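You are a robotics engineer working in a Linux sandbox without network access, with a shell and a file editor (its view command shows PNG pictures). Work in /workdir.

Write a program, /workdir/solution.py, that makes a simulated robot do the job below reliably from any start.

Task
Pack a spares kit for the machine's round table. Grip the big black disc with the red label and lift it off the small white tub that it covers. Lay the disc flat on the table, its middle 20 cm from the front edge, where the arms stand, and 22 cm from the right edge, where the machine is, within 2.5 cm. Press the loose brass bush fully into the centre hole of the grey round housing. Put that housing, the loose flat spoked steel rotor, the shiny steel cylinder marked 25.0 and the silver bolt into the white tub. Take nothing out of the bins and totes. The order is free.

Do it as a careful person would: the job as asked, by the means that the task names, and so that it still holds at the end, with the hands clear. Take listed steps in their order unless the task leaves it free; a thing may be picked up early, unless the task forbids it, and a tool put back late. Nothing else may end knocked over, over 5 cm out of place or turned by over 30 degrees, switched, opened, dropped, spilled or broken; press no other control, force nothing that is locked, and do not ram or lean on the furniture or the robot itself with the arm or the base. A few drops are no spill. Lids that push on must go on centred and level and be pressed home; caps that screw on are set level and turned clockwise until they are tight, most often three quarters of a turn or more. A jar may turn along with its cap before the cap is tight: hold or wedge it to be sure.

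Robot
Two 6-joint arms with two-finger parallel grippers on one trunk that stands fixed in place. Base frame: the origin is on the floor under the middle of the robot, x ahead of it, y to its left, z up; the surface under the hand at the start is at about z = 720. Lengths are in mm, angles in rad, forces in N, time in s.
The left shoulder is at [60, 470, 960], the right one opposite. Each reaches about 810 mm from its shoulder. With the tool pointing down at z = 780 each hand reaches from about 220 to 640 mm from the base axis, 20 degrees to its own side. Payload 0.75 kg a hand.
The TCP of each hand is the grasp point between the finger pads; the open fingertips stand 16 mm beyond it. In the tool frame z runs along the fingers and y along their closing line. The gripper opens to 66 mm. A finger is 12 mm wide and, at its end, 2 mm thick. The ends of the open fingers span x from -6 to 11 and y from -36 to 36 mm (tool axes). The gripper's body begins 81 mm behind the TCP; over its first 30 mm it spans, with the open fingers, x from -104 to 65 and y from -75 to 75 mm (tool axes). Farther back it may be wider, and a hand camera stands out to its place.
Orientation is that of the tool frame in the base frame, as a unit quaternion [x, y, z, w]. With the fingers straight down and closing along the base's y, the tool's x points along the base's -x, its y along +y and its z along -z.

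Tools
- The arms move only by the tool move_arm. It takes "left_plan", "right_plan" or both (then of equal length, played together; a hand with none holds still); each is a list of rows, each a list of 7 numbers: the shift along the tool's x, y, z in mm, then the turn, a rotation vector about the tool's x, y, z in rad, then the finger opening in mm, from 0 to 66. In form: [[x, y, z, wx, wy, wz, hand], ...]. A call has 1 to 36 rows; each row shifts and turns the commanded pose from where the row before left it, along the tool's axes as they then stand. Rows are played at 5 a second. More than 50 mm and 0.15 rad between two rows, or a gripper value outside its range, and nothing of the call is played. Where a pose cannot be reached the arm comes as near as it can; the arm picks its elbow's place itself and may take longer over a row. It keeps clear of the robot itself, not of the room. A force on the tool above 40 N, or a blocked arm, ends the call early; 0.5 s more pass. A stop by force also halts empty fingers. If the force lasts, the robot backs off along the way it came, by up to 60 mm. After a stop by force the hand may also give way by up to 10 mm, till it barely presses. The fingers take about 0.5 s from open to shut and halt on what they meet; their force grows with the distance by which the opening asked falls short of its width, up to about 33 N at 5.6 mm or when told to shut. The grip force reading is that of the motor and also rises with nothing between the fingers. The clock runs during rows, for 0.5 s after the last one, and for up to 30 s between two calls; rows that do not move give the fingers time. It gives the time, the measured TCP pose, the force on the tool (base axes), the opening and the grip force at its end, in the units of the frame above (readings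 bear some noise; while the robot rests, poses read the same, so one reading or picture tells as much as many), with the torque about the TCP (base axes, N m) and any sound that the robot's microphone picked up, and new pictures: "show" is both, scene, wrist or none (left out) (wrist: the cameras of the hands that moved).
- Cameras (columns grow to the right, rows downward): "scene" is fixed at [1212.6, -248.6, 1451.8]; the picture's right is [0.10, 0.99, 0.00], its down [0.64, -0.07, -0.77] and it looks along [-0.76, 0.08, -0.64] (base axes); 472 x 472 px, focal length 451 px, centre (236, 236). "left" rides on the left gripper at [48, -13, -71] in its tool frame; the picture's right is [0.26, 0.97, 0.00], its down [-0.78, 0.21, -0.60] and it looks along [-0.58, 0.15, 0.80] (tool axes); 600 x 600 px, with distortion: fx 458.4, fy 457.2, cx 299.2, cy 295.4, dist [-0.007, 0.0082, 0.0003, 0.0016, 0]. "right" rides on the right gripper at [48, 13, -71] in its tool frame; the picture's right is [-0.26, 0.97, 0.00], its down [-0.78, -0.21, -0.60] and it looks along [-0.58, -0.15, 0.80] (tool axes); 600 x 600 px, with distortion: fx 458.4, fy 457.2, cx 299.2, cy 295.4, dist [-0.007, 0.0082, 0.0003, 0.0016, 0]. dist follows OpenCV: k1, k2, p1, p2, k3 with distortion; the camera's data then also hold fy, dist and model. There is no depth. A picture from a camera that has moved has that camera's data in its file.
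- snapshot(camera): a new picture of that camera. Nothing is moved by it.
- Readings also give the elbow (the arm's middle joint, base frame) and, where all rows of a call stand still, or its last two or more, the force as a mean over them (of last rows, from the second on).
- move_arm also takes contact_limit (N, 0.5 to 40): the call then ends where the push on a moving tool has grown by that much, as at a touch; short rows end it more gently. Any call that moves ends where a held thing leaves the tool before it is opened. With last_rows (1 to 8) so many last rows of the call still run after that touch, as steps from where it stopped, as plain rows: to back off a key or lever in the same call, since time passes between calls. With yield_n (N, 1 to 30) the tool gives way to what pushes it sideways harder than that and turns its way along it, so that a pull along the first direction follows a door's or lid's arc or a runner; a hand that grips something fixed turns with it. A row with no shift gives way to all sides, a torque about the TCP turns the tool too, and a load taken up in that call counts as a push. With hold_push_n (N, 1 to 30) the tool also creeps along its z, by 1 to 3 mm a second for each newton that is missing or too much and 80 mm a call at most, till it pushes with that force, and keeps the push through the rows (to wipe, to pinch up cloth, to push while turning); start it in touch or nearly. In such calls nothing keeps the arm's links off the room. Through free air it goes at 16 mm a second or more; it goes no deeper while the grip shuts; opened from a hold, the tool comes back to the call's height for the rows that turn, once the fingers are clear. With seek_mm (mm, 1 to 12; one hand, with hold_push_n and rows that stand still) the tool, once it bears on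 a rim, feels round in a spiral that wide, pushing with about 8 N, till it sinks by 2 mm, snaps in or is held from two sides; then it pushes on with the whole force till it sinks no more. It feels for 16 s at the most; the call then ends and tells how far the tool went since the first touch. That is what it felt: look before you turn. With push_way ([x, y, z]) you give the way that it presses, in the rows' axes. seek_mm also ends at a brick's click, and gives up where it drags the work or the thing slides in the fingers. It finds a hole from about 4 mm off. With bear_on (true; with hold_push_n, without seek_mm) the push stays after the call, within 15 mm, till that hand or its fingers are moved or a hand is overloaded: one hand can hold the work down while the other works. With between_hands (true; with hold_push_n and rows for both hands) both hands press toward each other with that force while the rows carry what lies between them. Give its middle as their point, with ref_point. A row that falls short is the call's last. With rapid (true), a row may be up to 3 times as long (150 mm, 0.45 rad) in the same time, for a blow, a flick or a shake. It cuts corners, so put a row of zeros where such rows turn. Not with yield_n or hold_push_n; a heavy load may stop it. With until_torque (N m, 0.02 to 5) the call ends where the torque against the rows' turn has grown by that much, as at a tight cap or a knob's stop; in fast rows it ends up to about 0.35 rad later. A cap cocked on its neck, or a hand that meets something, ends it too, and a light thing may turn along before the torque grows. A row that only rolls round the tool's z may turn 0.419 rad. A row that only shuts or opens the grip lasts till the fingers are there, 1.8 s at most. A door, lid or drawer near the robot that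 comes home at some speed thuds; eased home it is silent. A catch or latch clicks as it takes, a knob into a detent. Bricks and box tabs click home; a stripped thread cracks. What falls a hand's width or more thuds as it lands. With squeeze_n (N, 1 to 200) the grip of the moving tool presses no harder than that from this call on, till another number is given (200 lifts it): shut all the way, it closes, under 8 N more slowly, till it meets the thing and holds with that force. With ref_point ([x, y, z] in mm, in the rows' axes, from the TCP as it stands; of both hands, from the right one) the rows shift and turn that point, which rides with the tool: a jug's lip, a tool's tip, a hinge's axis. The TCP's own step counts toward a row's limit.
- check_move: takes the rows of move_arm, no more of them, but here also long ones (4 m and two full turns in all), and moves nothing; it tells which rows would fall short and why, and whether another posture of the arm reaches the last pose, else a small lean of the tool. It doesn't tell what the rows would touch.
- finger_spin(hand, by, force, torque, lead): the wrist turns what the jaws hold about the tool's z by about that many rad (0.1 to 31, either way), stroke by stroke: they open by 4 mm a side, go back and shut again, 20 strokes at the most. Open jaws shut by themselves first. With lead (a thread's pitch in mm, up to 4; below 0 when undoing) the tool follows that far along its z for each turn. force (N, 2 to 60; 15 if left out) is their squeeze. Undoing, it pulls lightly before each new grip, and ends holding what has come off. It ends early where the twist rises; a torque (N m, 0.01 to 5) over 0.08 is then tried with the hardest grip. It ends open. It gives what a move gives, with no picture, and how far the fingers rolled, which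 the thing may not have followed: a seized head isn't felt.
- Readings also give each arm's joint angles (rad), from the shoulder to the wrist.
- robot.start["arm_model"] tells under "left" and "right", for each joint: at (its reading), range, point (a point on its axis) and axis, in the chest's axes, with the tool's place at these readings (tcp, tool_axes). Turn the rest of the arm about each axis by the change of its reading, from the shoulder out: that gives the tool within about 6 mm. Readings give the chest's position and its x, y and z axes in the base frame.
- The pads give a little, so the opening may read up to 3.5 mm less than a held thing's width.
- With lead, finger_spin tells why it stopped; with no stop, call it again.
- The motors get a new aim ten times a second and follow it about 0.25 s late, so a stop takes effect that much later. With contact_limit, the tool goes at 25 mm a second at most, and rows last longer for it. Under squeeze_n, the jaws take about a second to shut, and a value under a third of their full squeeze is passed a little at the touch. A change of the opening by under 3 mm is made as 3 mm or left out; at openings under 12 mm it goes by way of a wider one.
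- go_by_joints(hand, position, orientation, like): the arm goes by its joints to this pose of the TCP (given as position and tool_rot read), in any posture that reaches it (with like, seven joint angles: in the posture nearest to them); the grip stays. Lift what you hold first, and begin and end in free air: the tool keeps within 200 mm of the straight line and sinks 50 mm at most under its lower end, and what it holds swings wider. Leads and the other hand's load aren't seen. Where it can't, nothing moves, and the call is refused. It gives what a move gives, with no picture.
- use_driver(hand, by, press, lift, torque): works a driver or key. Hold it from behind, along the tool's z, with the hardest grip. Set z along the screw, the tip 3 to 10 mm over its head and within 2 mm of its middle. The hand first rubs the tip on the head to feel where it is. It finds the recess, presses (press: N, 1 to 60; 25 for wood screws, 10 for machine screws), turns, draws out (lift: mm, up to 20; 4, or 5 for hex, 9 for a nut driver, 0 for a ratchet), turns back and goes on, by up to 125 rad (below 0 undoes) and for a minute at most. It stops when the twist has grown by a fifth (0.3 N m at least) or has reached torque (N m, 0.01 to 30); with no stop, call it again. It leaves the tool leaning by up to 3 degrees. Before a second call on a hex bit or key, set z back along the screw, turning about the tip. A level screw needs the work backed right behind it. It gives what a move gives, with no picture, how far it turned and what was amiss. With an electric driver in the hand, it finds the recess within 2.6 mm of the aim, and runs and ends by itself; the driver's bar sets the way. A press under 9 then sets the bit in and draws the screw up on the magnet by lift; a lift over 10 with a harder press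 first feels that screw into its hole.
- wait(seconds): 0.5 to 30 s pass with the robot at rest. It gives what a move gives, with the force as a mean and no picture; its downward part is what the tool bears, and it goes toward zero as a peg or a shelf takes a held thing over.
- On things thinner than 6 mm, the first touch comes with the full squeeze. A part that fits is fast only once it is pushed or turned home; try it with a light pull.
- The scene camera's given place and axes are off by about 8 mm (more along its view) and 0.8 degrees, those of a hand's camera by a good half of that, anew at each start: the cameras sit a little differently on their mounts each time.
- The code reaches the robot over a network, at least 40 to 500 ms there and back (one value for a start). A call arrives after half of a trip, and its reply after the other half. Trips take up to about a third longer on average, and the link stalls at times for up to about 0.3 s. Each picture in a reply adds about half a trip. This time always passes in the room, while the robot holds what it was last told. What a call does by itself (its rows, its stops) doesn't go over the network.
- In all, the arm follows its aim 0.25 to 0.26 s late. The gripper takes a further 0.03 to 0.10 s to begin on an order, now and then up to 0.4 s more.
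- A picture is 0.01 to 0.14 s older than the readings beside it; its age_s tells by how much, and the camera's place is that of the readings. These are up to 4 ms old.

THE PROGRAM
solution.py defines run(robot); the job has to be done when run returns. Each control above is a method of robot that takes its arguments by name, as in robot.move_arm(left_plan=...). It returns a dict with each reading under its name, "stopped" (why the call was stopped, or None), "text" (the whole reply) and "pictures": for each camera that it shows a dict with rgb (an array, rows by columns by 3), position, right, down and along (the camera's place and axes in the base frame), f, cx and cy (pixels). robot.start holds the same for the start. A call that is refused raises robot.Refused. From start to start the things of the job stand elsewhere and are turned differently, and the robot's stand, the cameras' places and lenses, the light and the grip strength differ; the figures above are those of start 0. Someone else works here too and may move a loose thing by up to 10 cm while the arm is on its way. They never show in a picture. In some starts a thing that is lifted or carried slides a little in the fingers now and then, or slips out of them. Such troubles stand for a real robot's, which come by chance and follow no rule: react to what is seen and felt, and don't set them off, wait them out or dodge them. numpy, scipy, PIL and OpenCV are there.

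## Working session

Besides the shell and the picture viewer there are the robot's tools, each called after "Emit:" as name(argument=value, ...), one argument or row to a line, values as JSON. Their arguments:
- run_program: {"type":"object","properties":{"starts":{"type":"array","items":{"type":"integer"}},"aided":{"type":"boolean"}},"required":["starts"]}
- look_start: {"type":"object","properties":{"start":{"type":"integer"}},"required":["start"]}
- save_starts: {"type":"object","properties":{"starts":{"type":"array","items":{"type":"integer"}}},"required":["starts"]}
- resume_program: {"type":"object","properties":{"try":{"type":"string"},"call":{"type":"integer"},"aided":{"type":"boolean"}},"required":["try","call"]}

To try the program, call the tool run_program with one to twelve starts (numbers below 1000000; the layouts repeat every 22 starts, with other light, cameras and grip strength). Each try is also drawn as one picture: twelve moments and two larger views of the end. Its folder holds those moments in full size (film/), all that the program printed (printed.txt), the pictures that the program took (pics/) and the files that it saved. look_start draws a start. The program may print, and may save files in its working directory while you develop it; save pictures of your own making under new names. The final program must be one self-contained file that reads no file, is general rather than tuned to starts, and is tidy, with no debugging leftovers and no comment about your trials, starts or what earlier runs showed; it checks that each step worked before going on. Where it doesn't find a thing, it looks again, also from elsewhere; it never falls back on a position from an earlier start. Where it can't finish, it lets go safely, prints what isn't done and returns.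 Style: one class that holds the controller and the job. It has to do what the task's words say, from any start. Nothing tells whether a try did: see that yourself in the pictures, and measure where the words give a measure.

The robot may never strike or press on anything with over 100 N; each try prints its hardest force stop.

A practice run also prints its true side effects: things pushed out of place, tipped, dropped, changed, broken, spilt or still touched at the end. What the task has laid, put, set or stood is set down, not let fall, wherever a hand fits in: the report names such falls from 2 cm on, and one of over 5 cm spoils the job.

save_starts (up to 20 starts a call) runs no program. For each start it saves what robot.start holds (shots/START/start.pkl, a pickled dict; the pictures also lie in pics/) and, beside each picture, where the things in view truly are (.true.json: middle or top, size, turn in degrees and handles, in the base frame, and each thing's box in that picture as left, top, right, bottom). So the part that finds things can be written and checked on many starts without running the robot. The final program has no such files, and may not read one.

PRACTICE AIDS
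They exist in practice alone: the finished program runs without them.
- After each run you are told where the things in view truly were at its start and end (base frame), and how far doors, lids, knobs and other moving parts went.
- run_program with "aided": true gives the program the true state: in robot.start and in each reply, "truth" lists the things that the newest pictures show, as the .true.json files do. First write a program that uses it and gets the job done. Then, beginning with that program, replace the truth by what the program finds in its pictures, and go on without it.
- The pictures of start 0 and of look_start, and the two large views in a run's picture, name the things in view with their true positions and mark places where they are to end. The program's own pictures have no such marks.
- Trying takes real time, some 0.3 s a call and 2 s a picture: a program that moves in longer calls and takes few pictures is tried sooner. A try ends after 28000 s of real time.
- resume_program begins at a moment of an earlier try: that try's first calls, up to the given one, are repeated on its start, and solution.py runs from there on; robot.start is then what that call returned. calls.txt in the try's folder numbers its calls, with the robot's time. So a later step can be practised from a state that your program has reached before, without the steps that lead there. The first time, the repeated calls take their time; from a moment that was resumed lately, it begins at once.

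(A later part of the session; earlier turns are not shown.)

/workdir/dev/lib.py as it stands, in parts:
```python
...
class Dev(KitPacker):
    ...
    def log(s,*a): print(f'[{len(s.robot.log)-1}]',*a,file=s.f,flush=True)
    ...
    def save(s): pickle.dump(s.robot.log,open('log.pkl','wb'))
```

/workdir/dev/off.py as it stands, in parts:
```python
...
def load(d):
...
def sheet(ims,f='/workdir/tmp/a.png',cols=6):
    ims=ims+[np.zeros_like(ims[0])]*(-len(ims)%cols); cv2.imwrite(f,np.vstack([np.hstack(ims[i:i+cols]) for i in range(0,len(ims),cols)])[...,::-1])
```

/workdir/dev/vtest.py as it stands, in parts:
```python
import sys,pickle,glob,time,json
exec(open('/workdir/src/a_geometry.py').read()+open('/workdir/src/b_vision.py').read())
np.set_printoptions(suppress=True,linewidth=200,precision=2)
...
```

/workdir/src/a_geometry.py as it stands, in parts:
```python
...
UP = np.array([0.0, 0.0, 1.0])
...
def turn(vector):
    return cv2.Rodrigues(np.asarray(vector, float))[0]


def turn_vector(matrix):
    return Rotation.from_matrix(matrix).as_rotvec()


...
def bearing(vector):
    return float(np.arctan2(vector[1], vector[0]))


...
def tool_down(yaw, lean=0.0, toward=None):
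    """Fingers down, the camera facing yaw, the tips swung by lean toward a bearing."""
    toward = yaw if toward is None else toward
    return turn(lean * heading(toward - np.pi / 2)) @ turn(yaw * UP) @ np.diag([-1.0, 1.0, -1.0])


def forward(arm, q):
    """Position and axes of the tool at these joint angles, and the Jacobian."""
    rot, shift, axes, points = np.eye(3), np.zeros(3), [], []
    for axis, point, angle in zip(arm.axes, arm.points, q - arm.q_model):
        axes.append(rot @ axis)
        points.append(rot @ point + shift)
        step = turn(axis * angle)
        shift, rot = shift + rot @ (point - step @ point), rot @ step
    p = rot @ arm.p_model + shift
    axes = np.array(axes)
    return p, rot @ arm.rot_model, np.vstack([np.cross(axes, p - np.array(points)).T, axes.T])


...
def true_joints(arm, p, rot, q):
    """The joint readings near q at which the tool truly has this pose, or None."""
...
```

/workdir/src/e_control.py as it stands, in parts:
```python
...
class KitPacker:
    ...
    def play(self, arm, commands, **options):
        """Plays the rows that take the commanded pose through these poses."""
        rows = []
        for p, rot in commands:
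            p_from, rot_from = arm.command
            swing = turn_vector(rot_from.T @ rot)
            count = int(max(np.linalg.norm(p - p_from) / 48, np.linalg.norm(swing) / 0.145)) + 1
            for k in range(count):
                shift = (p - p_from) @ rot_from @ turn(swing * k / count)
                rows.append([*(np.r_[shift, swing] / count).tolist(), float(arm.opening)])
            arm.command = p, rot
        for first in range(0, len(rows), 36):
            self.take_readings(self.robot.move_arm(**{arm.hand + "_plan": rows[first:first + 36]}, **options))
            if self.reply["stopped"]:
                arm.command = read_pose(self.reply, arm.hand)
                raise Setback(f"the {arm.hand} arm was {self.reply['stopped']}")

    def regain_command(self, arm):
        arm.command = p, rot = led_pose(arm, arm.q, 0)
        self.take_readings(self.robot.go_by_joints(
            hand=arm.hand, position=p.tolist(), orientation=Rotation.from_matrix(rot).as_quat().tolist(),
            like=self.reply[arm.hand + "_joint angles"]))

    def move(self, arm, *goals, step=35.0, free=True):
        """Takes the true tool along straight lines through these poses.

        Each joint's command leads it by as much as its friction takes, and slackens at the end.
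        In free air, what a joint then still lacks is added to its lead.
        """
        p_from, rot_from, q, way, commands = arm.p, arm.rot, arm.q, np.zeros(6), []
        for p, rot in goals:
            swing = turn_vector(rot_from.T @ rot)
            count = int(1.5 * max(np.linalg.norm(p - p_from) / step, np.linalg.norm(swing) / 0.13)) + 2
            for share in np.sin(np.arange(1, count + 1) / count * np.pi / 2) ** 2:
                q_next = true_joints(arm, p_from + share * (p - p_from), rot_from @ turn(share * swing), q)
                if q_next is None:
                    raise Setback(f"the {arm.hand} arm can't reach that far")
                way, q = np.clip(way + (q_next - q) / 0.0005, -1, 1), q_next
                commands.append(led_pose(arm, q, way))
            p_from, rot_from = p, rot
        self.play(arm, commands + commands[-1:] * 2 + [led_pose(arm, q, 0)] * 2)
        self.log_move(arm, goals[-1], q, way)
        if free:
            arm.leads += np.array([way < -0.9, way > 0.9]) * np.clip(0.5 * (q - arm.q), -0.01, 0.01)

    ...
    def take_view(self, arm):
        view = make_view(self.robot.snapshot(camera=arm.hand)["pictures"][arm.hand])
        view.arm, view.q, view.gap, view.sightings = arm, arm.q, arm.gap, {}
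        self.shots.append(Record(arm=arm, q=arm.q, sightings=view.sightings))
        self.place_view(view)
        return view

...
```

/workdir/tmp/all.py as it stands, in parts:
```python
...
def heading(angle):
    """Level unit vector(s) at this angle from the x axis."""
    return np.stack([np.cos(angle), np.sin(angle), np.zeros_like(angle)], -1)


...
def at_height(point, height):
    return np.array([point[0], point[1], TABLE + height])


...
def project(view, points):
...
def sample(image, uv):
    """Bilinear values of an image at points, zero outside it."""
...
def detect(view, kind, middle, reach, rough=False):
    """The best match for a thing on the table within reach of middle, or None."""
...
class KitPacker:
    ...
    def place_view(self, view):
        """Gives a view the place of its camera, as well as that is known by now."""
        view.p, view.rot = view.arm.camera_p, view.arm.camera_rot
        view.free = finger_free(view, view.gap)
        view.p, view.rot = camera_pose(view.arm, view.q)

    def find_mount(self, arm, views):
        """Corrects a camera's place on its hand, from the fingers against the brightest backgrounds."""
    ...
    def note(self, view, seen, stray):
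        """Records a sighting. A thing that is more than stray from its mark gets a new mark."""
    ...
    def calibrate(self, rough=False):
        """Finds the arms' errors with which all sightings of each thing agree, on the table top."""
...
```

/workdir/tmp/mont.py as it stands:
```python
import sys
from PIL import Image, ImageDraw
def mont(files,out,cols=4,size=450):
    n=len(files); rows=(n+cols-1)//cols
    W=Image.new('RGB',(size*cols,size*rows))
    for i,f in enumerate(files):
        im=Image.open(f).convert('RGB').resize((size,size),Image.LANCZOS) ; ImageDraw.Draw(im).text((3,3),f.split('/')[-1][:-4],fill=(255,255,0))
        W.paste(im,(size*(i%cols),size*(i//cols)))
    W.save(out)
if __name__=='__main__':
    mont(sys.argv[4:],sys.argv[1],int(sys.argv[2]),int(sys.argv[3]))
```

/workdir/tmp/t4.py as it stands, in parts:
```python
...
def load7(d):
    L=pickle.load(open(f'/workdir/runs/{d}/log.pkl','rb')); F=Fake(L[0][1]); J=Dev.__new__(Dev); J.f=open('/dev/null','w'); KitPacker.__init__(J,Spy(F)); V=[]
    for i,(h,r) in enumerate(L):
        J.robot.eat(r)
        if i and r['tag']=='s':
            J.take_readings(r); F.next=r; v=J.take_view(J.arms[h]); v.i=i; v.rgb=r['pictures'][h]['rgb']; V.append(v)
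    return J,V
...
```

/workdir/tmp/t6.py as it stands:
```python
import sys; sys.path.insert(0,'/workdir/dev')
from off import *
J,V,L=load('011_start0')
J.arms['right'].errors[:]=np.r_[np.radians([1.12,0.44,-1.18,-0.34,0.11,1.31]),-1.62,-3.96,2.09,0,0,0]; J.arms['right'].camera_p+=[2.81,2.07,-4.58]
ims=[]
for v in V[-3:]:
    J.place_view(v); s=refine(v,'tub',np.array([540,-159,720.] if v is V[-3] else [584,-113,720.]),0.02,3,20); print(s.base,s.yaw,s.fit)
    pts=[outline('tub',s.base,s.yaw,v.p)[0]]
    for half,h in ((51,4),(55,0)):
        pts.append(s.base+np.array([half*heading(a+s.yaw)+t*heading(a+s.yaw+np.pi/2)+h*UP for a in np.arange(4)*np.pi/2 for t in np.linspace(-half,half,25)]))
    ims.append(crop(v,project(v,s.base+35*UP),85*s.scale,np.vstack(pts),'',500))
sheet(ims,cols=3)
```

View /workdir/tmp/a.png

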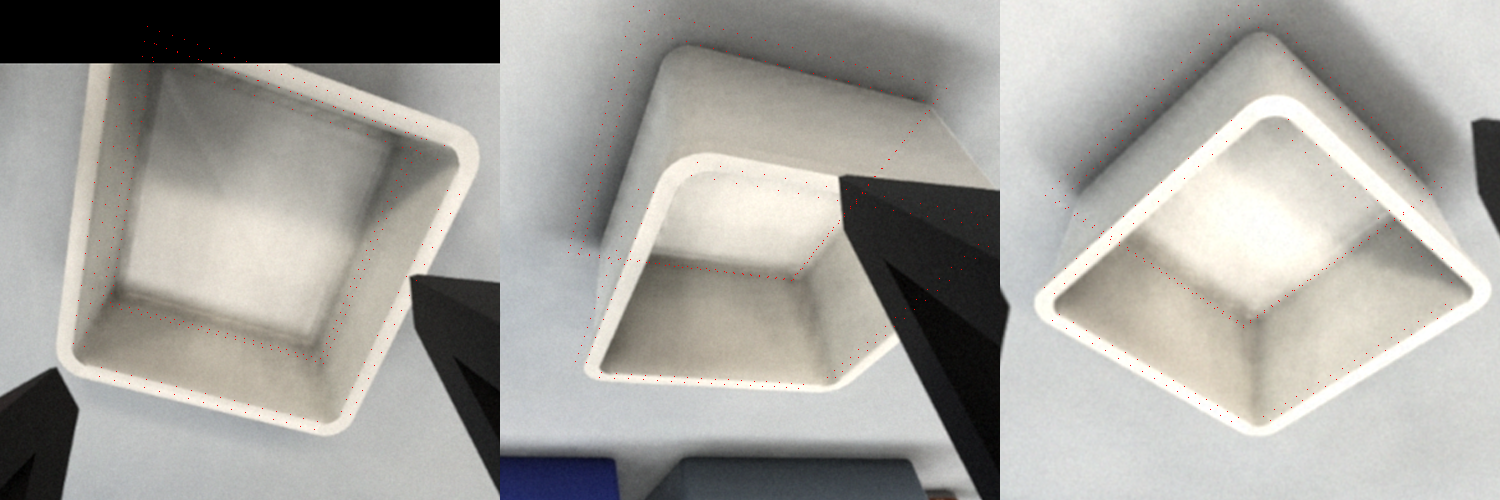

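```bash
cd /workdir; cat >> tmp/t6.py <<'E'
ims=[]
for v,b in zip(V[-3:],([540.3,-158.3,720.],[584.3,-112,720.],[584.3,-112,720.])):
  for h in (60,2):
    t=np.arange(-65,65.1,.25); pts=np.array(b)+h*UP+t[:,None,None]*heading(.021)+t[None,:,None]*heading(.021+np.pi/2)
    im=cv2.remap(v.rgb,project(v,pts).astype(np.float32),None,cv2.INTER_CUBIC); im=np.clip((im.astype(float)-100)*1.65,0,255).astype(np.uint8)
    for k in (-55,-50,-45,45,50,55):
        i=int((k+65)*4); im[i,250:270]=(255,0,0); im[250:270,i]=(255,0,0)
    ims.append(im)
sheet(ims[::2]+ims[1::2],cols=3)
E
python3 tmp/t6.py >/dev/null
```

```text
(no output)
```

View /workdir/tmp/a.png

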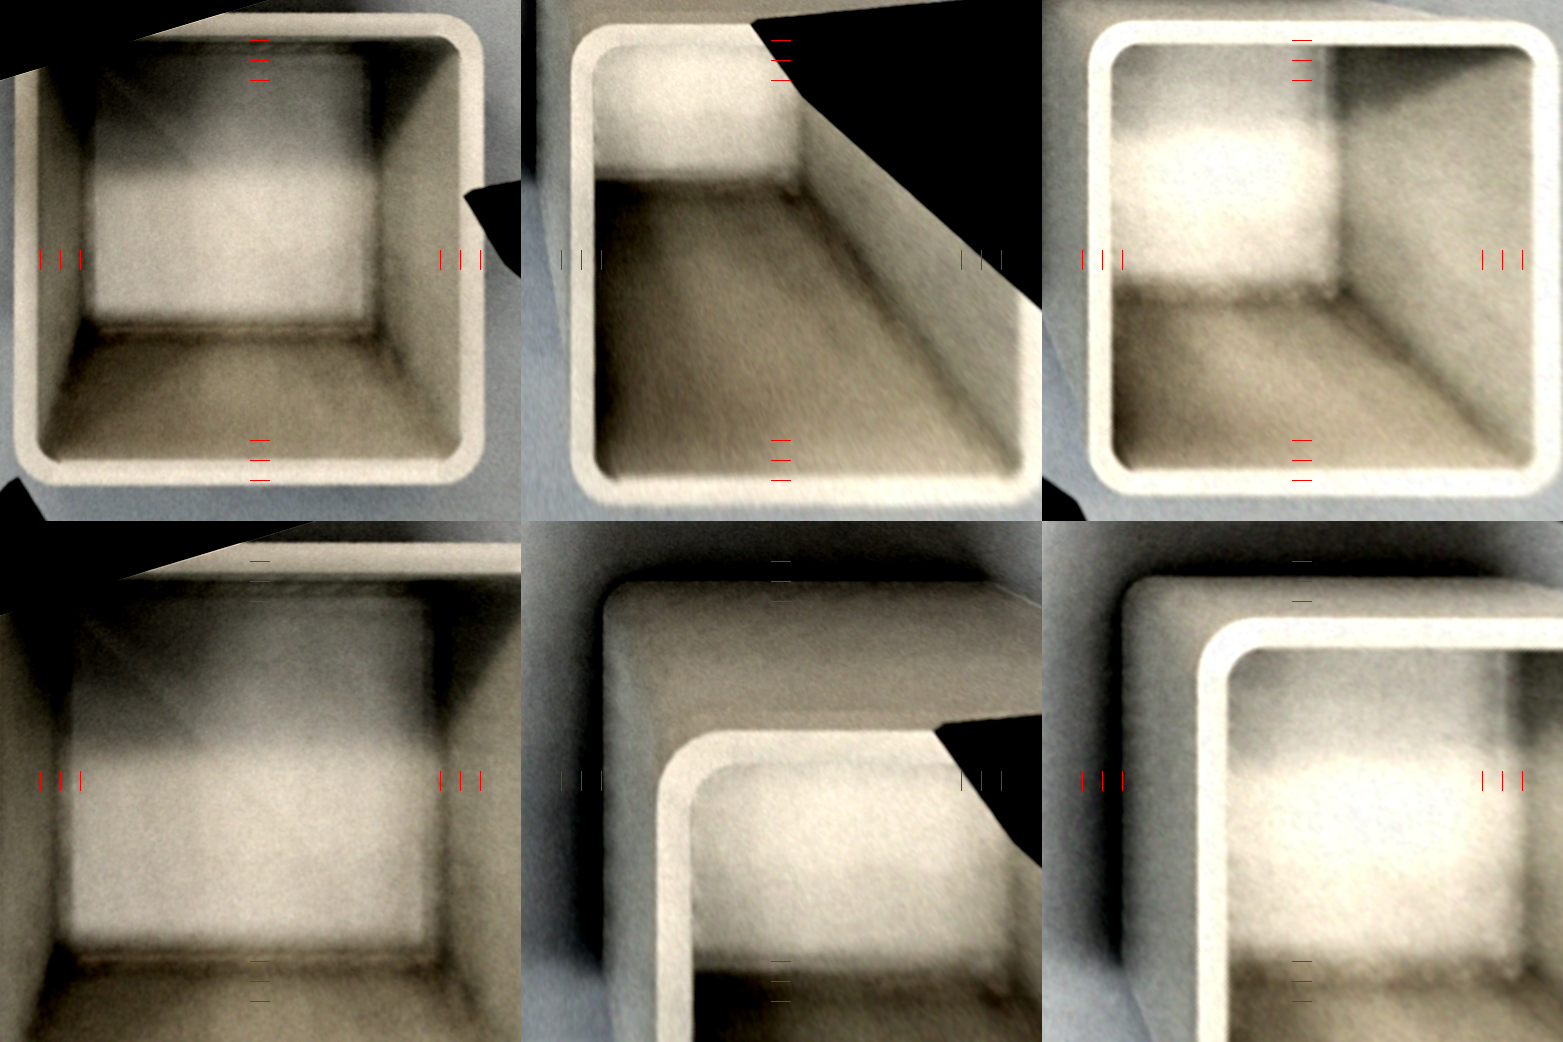

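```bash
cd /workdir; python3 - <<'E'
import json,glob,numpy as np,pickle
names=set()
for s in range(22):
    T={}
    for ss in (s,s+22):
      for f in glob.glob(f'shots/{ss}/pics/*.true.json'):
        for t in json.load(open(f))['things']:
            if 'centre' in t and 'size' in t: T[t['name'],round(t['centre'][0]),round(t['centre'][1])]=t
    o=f'{s:2d} '
    for (n,x,y),t in sorted(T.items()):
        sx,sy=t['size'][1],t['size'][0]
        if n in('bin','parts scale') or 'tote' in n: o+=f"{n[-5:]} x{x-sx/2:.0f}..{x+sx/2:.0f} y{y-sy/2:.0f}..{y+sy/2:.0f} | " if x-sx/2<900 else ''
        elif n in('disc','setting master') or n=='rotor' and t['centre'][2]<727: o+=f"{n[:4]}({x},{y}) | "
        elif x<680 and n not in('tall housing','brass bush','bolt','weighing tub'): names.add(n)
    print(o)
print(names)
R=[]
for s in (0,1,2):
    for d in pickle.load(open(f'runs/010_start{s}/D.pkl','rb')): R.append((d['q'][2],np.linalg.norm(d['F'])))
R=np.array(R)
for a in np.arange(.7,1.5,.1):
    m=(R[:,0]>a)&(R[:,0]<a+.1)
    if m.any(): print('%.1f'%a,'D %.0f'%(606*np.cos((a+.05-.197)/2)),m.sum(),R[m,1].max().round(1))
E
grep -A3 -i "elbow" runs/011_start0/out.txt | head -3
```

```text
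 0 disc(540,-162) | scale x370..590 y233..403 | roto(528,176) | sett(475,62) | 
 1 disc(592,-100) | roto(657,174) | sett(536,125) | 
 2 bin x675..825 y-190..10 | disc(522,0) | scale x352..572 y395..565 | roto(323,299) | sett(495,266) | 
 3 disc(490,-139) | scale x320..540 y256..426 | roto(468,184) | sett(473,81) | 
 4 disc(521,-100) | scale x351..571 y295..465 | roto(524,228) | sett(595,80) | 
 5 disc(490,-10) | scale x320..540 y385..555 | roto(541,247) | sett(631,170) | 
 6 disc(559,-50) | scale x389..609 y345..515 | roto(426,279) | sett(524,113) | 
 7 disc(490,-44) | scale x320..540 y351..521 | roto(355,205) | sett(507,190) | 
 8 disc(440,-90) | roto(348,164) | sett(469,108) | 
 9 disc(490,-209) | scale x320..540 y186..356 | roto(441,114) | sett(560,47) | 
10 disc(558,-50) | roto(477,234) | sett(512,115) | 
11 disc(490,-127) | scale x320..540 y268..438 | roto(357,189) | sett(500,200) | 
12 disc(497,0) | scale x327..547 y395..565 | roto(394,282) | sett(456,152) | 
13 disc(540,-146) | scale x370..590 y249..419 | roto(583,143) | sett(547,62) | 
14 disc(494,0) | scale x324..544 y395..565 | roto(354,278) | sett(483,218) | 
15 disc(521,-50) | scale x351..571 y345..515 | roto(390,250) | sett(543,226) | 
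16 disc(478,-50) | scale x308..528 y345..515 | roto(400,282) | sett(537,151) | 
17 bin x675..825 y-190..10 | disc(521,0) | scale x351..571 y395..565 | roto(402,344) | sett(489,295) | tote x665..905 y45..305 | 
18 disc(440,-74) | scale x270..490 y321..491 | roto(277,163) | sett(606,95) | 
19 disc(536,0) | roto(466,322) | sett(478,194) | 
20 disc(440,-15) | scale x270..490 y380..550 | roto(277,267) | sett(530,232) | 
21 disc(617,-100) | roto(594,234) | sett(594,46) | 
set()
0.7 D 583 7 34.2
0.8 D 574 15 32.9
0.9 D 564 7 31.3
1.0 D 552 9 31.4
1.1 D 538 26 26.0
1.2 D 524 46 22.8
1.3 D 508 22 23.3
1.4 D 491 86 22.2
left_elbow: [109.0, 434.0, 1260.1]
right_position: [543.1, -164.0, 807.5]
right_tool_rot: [-0.282, 0.956, 0.024, 0.08]
```

```bash
cd /workdir; cat > tmp/t7.py <<'E'
import sys; sys.path.insert(0,'/workdir/dev'); sys.path.insert(0,'/workdir/tmp')
from t4 import *
def one(d):
    J,V=load7(d)
    for a in J.arms.values(): J.find_mount(a,[v for v in V if v.arm is a])
    for it in range(2):
        for v in V:
            J.place_view(v); v.sightings.clear()
            for k in kinds:
                if it and k not in J.things: continue
                s=detect(v,k,np.array([450,0,720.]),400,it==0) if it==0 else detect(v,k,at_height(J.things[k].mark.xy,0),30,False)
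                if s: J.note(v,s,90 if it==0 else 30)
        J.calibrate(it==0)
        for t in J.things.values(): t.base=at_height(t.mark.xy,0)
    X,Y=np.mgrid[150:900:2.5,-720:620:2.5]; pts=np.stack([X,Y,0*X+720],-1); S=[]
    for v in V:
        J.place_view(v); uv=project(v,pts); ok=(sample(v.free,uv)>.9)&((pts-v.p)@v.rot[:,2]>50)&((v.p[2]-720)/np.linalg.norm(pts-v.p,axis=2)>.45)
        S.append(np.where(ok[...,None],sample(v.colour,uv),np.nan))
    S=np.array(S); pickle.dump((S,J.things),open(f'/workdir/tmp/map_{d}.pkl','wb'))
    im=np.nan_to_num(np.nanmax(S,0)*200,nan=-1); out=np.clip(im,0,255).astype(np.uint8); out[im[...,0]<0]=(0,120,0); return out
with Pool(2) as P: O=P.map(one,['007_start0','007_start1','007_start2','007_start8','007_start13','007_start17'])
sheet(O,cols=3)
E
python3 tmp/t7.py 2>/dev/null
```

```text
(no output)
```

View /workdir/tmp/a.png

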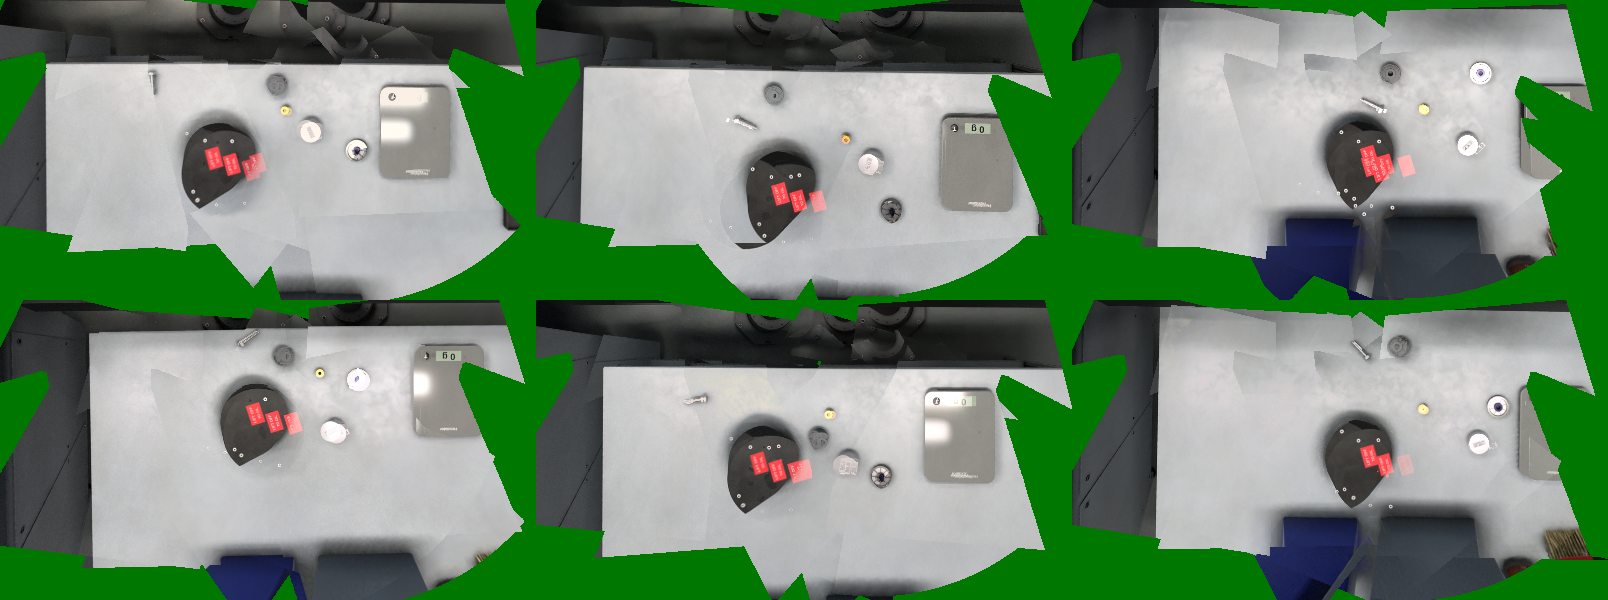

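```bash
cd /workdir; python3 - <<'E'
import json,glob,numpy as np,pickle
print(json.load(open('shots/2/pics/000_scene.true.json')).keys())
for s in range(22):
    T=set()
    for ss in (s,s+22):
      for f in glob.glob(f'shots/{ss}/pics/*.true.json'):
        for t in json.load(open(f))['things']:
            if 'table' in t['name'] or 'goal' in t['name']: T.add((t['name'],tuple(t.get('centre',t.get('top')))))
    print(s,T)
E
python3 tmp/mont.py tmp/a.png 3 472 shots/2/pics/000_scene.png shots/17/pics/000_scene.png shots/14/pics/000_scene.png shots/19/pics/000_scene.png shots/5/pics/000_scene.png shots/20/pics/000_scene.png
```

```text
dict_keys(['time_s', 'things'])
0 set()
1 {('stores table', (520.0, -150.0, 720.0))}
2 {('stores table', (320.0, -50.0, 720.0))}
3 set()
4 {('stores table', (420.0, -150.0, 720.0))}
5 {('stores table', (470.0, -100.0, 720.0))}
6 {('stores table', (470.0, -100.0, 720.0))}
7 set()
8 set()
9 set()
10 {('stores table', (420.0, -100.0, 720.0))}
11 set()
12 set()
13 set()
14 {('stores table', (320.0, -50.0, 720.0))}
15 {('stores table', (370.0, -100.0, 720.0))}
16 {('stores table', (520.0, -100.0, 720.0))}
17 {('stores table', (320.0, -50.0, 720.0))}
18 set()
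19 {('stores table', (420.0, -50.0, 720.0))}
20 {('stores table', (420.0, -100.0, 720.0))}
21 {('stores table', (420.0, -150.0, 720.0))}
```

View /workdir/tmp/a.png

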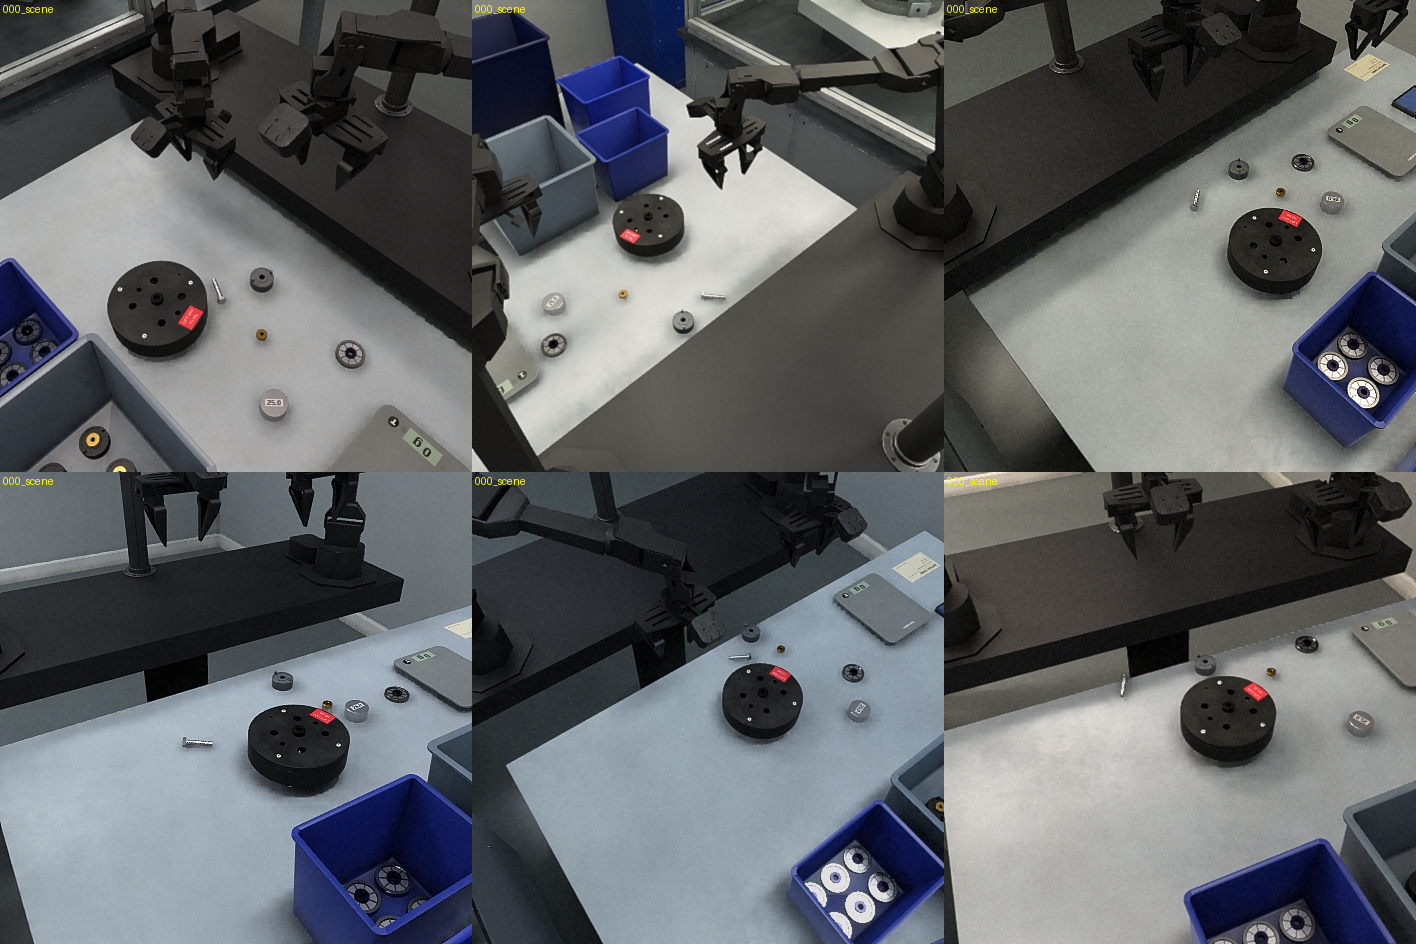

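```bash
cd /workdir; python3 - <<'E'
s=open('/workdir/src/e_control.py').read()
s=s.replace('''            swing = turn_vector(rot_from.T @ rot)
            count = int(1.5 * max(np.linalg.norm(p - p_from) / step, np.linalg.norm(swing) / 0.13)) + 2
''','''            spin = (tool_yaw(rot) - tool_yaw(rot_from)) * UP
            swing = turn_vector(rot_from.T @ turn(-spin) @ rot)
            count = int(1.5 * max(np.linalg.norm(p - p_from) / step, np.linalg.norm([spin, swing]) / 0.13)) + 2
''').replace('''                q_next = true_joints(arm, p_from + share * (p - p_from), rot_from @ turn(share * swing), q)
''','''                q_next = true_joints(arm, p_from + share * (p - p_from),
                                     turn(share * spin) @ rot_from @ turn(share * swing), q)
''')
open('/workdir/src/e_control.py','w').write(s)
s=open('/workdir/src/a_geometry.py').read()
s=s.replace('''def forward(arm, q):''','''def tool_yaw(rot):
    return bearing(np.cross(rot[:, 1], UP))


def forward(arm, q):''')
open('/workdir/src/a_geometry.py','w').write(s)
E
cat > solution.py <<'E'
import sys; sys.path.insert(0,'/workdir/dev')
from lib import *
def run(robot):
    J=Dev(robot)
    try: go(J)
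    finally: J.save()
def go(J):
    L,R=J.arms['left'],J.arms['right']
    def cam(arm,c,yaw,lean):
        rot=tool_down(np.radians(yaw),np.radians(lean))
        try: J.move(arm,(np.array(c)-rot@arm.camera_p,rot)); return J.take_view(arm)
        except Setback as e: J.log(e)
    for a in (L,R): J.regain_command(a)
    J.move(L,(np.array([280,380,1000.]),tool_down(-0.2)))
    V=[cam(R,[320,-430,1120],0,-25),cam(R,[280,-220,1120],10,-20),cam(R,[300,-120,1060],50,-10),cam(R,[480,-300,1040],110,-10),cam(R,[500,-370,930],155,25),cam(R,[420,-370,1000],60,0)]
    J.move(R,(np.array([280,-380,1000.]),tool_down(0.2)))
    V+=[cam(L,[280,80,1100],-30,-15),cam(L,[300,120,1020],10,0),cam(L,[420,300,1060],-90,-10),cam(L,[290,300,1120],-10,-20)]
    if abs(J.robot.truth['disc']['centre'][0]-522)>1: return
    def chk(p,rot):
        p0,r0=R.command; m=np.array([400,-250,900.]); rows=[[*((m-p0)@r0),*turn_vector(r0.T@rot),66],[*((np.array([400,-250,p[2]])-m)@rot),0,0,0,66],[*((p-[400,-250,p[2]])@rot),0,0,0,66]]
        return J.robot.r.check_move(right_plan=[[float(x) for x in r] for r in rows])
    J.log(chk(np.array([400,-250,740.]),tool_down(0))); J.log(chk(np.array([200,-250,740.]),tool_down(0)))
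    for z in (700,740,800,850,900):
      for yaw,lean in ((0,0),(90,0),(45,0),(0,-25)):
        r=chk(np.array([100,-250.,z]),tool_down(np.radians(yaw),np.radians(lean))); J.log(z,yaw,lean,r['text'][:200])
E
```

```text
(no output)
```

Emit:
run_program(
  starts=[2,15,0],
  aided=true,
)

```text
start 2: the program ran to its end; ended at 56 s after 46 calls; force stops 0; side effects: none; picture: runs/012_start2/film.png
truly, at the start (base frame, mm): disc middle [522.0, 0.0, 773.0], turned -90.0 degrees; stores table top [320.0, -50.0, 720.0], turned -90.0 degrees; tall housing middle [324.0, 77.0, 735.0], turned -18.0 degrees; rotor middle [323.0, 299.0, 726.0], turned 15.0 degrees; weighing tub middle [522.0, 0.0, 750.0], turned -90.0 degrees; setting master middle [495.0, 266.0, 732.0], turned 134.0 degrees; bolt middle [402.0, 32.0, 729.0], turned -117.0 degrees; brass bush middle [412.0, 160.0, 726.0], turned -90.0 degrees; rotor middle [718.0, -90.0, 730.0], turned -65.0 degrees; parts scale tare button middle [376.0, 425.0, 739.0], slid to -0.0 (shut 0.0, open 2.0); bin middle [750.0, -90.0, 800.0], turned -90.0 degrees; rotor middle [718.0, -150.0, 730.0], turned -40.0 degrees
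truly, at the end (base frame, mm): disc middle [522.0, 0.0, 773.0], turned -90.0 degrees; stores table top [320.0, -50.0, 720.0], turned -90.0 degrees; tall housing middle [324.0, 77.0, 735.0], turned -18.0 degrees; rotor middle [323.0, 299.0, 726.0], turned 15.0 degrees; weighing tub middle [522.0, 0.0, 750.0], turned -90.0 degrees; setting master middle [495.0, 266.0, 732.0], turned 134.0 degrees; bolt middle [402.0, 32.0, 729.0], turned -117.0 degrees; parts scale tare button middle [376.0, 425.0, 739.0], slid to -0.0 (shut 0.0, open 2.0); brass bush middle [412.0, 160.0, 726.0], turned -90.0 degrees; parts scale middle [462.0, 480.0, 729.0], turned -90.0 degrees
truly, parts that move: parts scale tare button slides from 0 (shut) to 2 (open) mm: -0 at the start, -0 to -0 on the way, -0 at the end

start 15: the program ran to its end; ended at 56 s after 46 calls; force stops 0; side effects: none; picture: runs/012_start15/film.png
truly, at the start (base frame, mm): disc middle [521.0, -50.0, 773.0], turned -90.0 degrees; stores table top [370.0, -100.0, 720.0], turned -90.0 degrees; tall housing middle [294.0, 66.0, 735.0], turned -10.0 degrees; rotor middle [390.0, 250.0, 726.0], turned -50.0 degrees; weighing tub middle [521.0, -50.0, 750.0], turned -90.0 degrees; setting master middle [543.0, 226.0, 732.0], turned -140.0 degrees; bolt middle [362.0, -172.0, 729.0], turned -120.0 degrees; brass bush middle [411.0, 110.0, 726.0], turned -90.0 degrees; parts scale middle [461.0, 430.0, 729.0], turned -90.0 degrees
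truly, at the end (base frame, mm): disc middle [521.0, -50.0, 773.0], turned -90.0 degrees; stores table top [370.0, -100.0, 720.0], turned -90.0 degrees; tall housing middle [294.0, 66.0, 735.0], turned -10.0 degrees; rotor middle [390.0, 250.0, 726.0], turned -50.0 degrees; weighing tub middle [521.0, -50.0, 750.0], turned -90.0 degrees; setting master middle [543.0, 226.0, 732.0], turned -140.0 degrees; bolt middle [362.0, -172.0, 729.0], turned -120.0 degrees; parts scale tare button middle [375.0, 375.0, 739.0], slid to -0.0 (shut 0.0, open 2.0); parts scale middle [461.0, 430.0, 729.0], turned -90.0 degrees; brass bush middle [411.0, 110.0, 726.0], turned -90.0 degrees
truly, parts that move: parts scale tare button slides from 0 (shut) to 2 (open) mm: -0 at the start, -0 to -0 on the way, -0 at the end

start 0: the program ran to its end; ended at 55 s after 24 calls; force stops 0; side effects: none; picture: runs/012_start0/film.png
truly, at the start (base frame, mm): disc middle [540.0, -162.0, 773.0], turned -90.0 degrees; tall housing middle [369.0, -25.0, 735.0], turned -38.0 degrees; rotor middle [528.0, 176.0, 726.0], turned -58.0 degrees; weighing tub middle [540.0, -162.0, 750.0], turned -90.0 degrees; setting master middle [475.0, 62.0, 732.0], turned -155.0 degrees; bolt middle [365.0, -327.0, 729.0], turned 2.0 degrees; brass bush middle [430.0, -2.0, 726.0], turned -90.0 degrees; parts scale tare button middle [394.0, 263.0, 739.0], slid to -0.0 (shut 0.0, open 2.0); parts scale middle [480.0, 318.0, 729.0], turned -90.0 degrees
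truly, at the end (base frame, mm): disc middle [540.0, -162.0, 773.0], turned -90.0 degrees; tall housing middle [369.0, -25.0, 735.0], turned -38.0 degrees; rotor middle [528.0, 176.0, 726.0], turned -58.0 degrees; setting master middle [475.0, 62.0, 732.0], turned -155.0 degrees; bolt middle [365.0, -327.0, 729.0], turned 2.0 degrees; parts scale tare button middle [394.0, 263.0, 739.0], slid to -0.0 (shut 0.0, open 2.0); parts scale middle [480.0, 318.0, 729.0], turned -90.0 degrees
truly, parts that move: parts scale tare button slides from 0 (shut) to 2 (open) mm: -0 at the start, -0 to -0 on the way, -0 at the end
```

```bash
cd /workdir; grep -v '  mv ' runs/012_start2/out.txt | cut -c1-420; python3 tmp/mont.py tmp/a.png 4 390 $(for s in 2 15 0; do ls runs/012_start$s/pics/*_right.png | sed -n '2p;5,7p'; done)
```

```text
[24] {'stopped': None, 'text': 'every row is in reach', 'every row is in reach': '', 'truth': [{'name': 'disc', 'centre': [522.0, 0.0, 773.0], 'size': [180.0, 180.0, 56.0], 'yaw': -90.0, 'tilt': 0, 'foot_top_z': [745.0, 801.0], 'handles': [[522.0, 0.0, 796.0]]}, {'name': 'stores table', 'top': [320.0, -50.0, 720.0], 'size': [800.0, 360.0], 'yaw': -90.0}, {'name': 'tall housing', 'centre': [324.0, 77.0, 735.0], 'size'
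[24] {'stopped': None, 'text': "right hand would fall short: row 3 (row 3: the arm would meet the robot's body; short by 44.0 mm and 0.0 rad; no clear posture reaches the last pose from here; it does with the tool turned by [0.0, 0.524, 0.0] rad about the base axes)", 'right hand would fall short': "row 3 (row 3: the arm would meet the robot's body; short by 44.0 mm and 0.0 rad; no clear posture reaches the last pose
[24] 700 0 0 right hand would fall short: row 3 (row 3: the arm would meet the robot's body; short by 144.0 mm and 0.0 rad; no clear posture reaches the last pose from here)
[24] 700 90 0 right hand would fall short: row 3 (row 3: the arm would meet the robot's body; short by 153.0 mm and 0.0 rad; no clear posture reaches the last pose from here)
[24] 700 45 0 right hand would fall short: row 3 (row 3: the arm would meet the robot's body; short by 142.0 mm and 0.0 rad; no clear posture reaches the last pose from here)
[24] 700 0 -25 right hand would fall short: row 3 (row 3: the arm would meet the robot's body; short by 103.0 mm and 0.0 rad; no clear posture reaches the last pose from here)
[24] 740 0 0 right hand would fall short: row 3 (row 3: the arm would meet the robot's body; short by 144.0 mm and 0.0 rad; no clear posture reaches the last pose from here)
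[24] 740 90 0 right hand would fall short: row 3 (row 3: the arm would meet the robot's body; short by 153.0 mm and 0.0 rad; no clear posture reaches the last pose from here)
[24] 740 45 0 right hand would fall short: row 3 (row 3: the arm would meet the robot's body; short by 142.0 mm and 0.0 rad; no clear posture reaches the last pose from here)
[24] 740 0 -25 right hand would fall short: row 3 (row 3: the arm would meet the robot's body; short by 102.0 mm and 0.0 rad; no clear posture reaches the last pose from here)
[24] 800 0 0 right hand would fall short: row 3 (row 3: the arm would meet the robot's body; short by 97.0 mm and 0.0 rad; no clear posture reaches the last pose from here)
[24] 800 90 0 right hand would fall short: row 3 (row 3: the arm would meet the robot's body; short by 135.0 mm and 0.0 rad; no clear posture reaches the last pose from here)
[24] 800 45 0 right hand would fall short: row 3 (row 3: the arm would meet the robot's body; short by 133.0 mm and 0.0 rad; no clear posture reaches the last pose from here)
[24] 800 0 -25 right hand would fall short: row 3 (row 3: the arm would meet the robot's body; short by 94.0 mm and 0.0 rad; no clear posture reaches the last pose from here)
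[24] 850 0 0 right hand would fall short: row 3 (row 3: the arm would meet the robot's body; short by 89.0 mm and 0.0 rad; no clear posture reaches the last pose from here)
[24] 850 90 0 right hand would fall short: row 3 (row 3: the arm would meet the robot's body; short by 114.0 mm and 0.0 rad; no clear posture reaches the last pose from here)
[24] 850 45 0 right hand would fall short: row 3 (row 3: the arm would meet the robot's body; short by 111.0 mm and 0.0 rad; no clear posture reaches the last pose from here)
[24] 850 0 -25 right hand would fall short: row 3 (row 3: the arm would meet the robot's body; short by 87.0 mm and 0.0 rad; no clear posture reaches the last pose from here; it does with the tool turned by [0.0, 0.
[24] 900 0 0 every row is in reach
[24] 900 90 0 every row is in reach
[24] 900 45 0 every row is in reach
[24] 900 0 -25 every row is in reach
```

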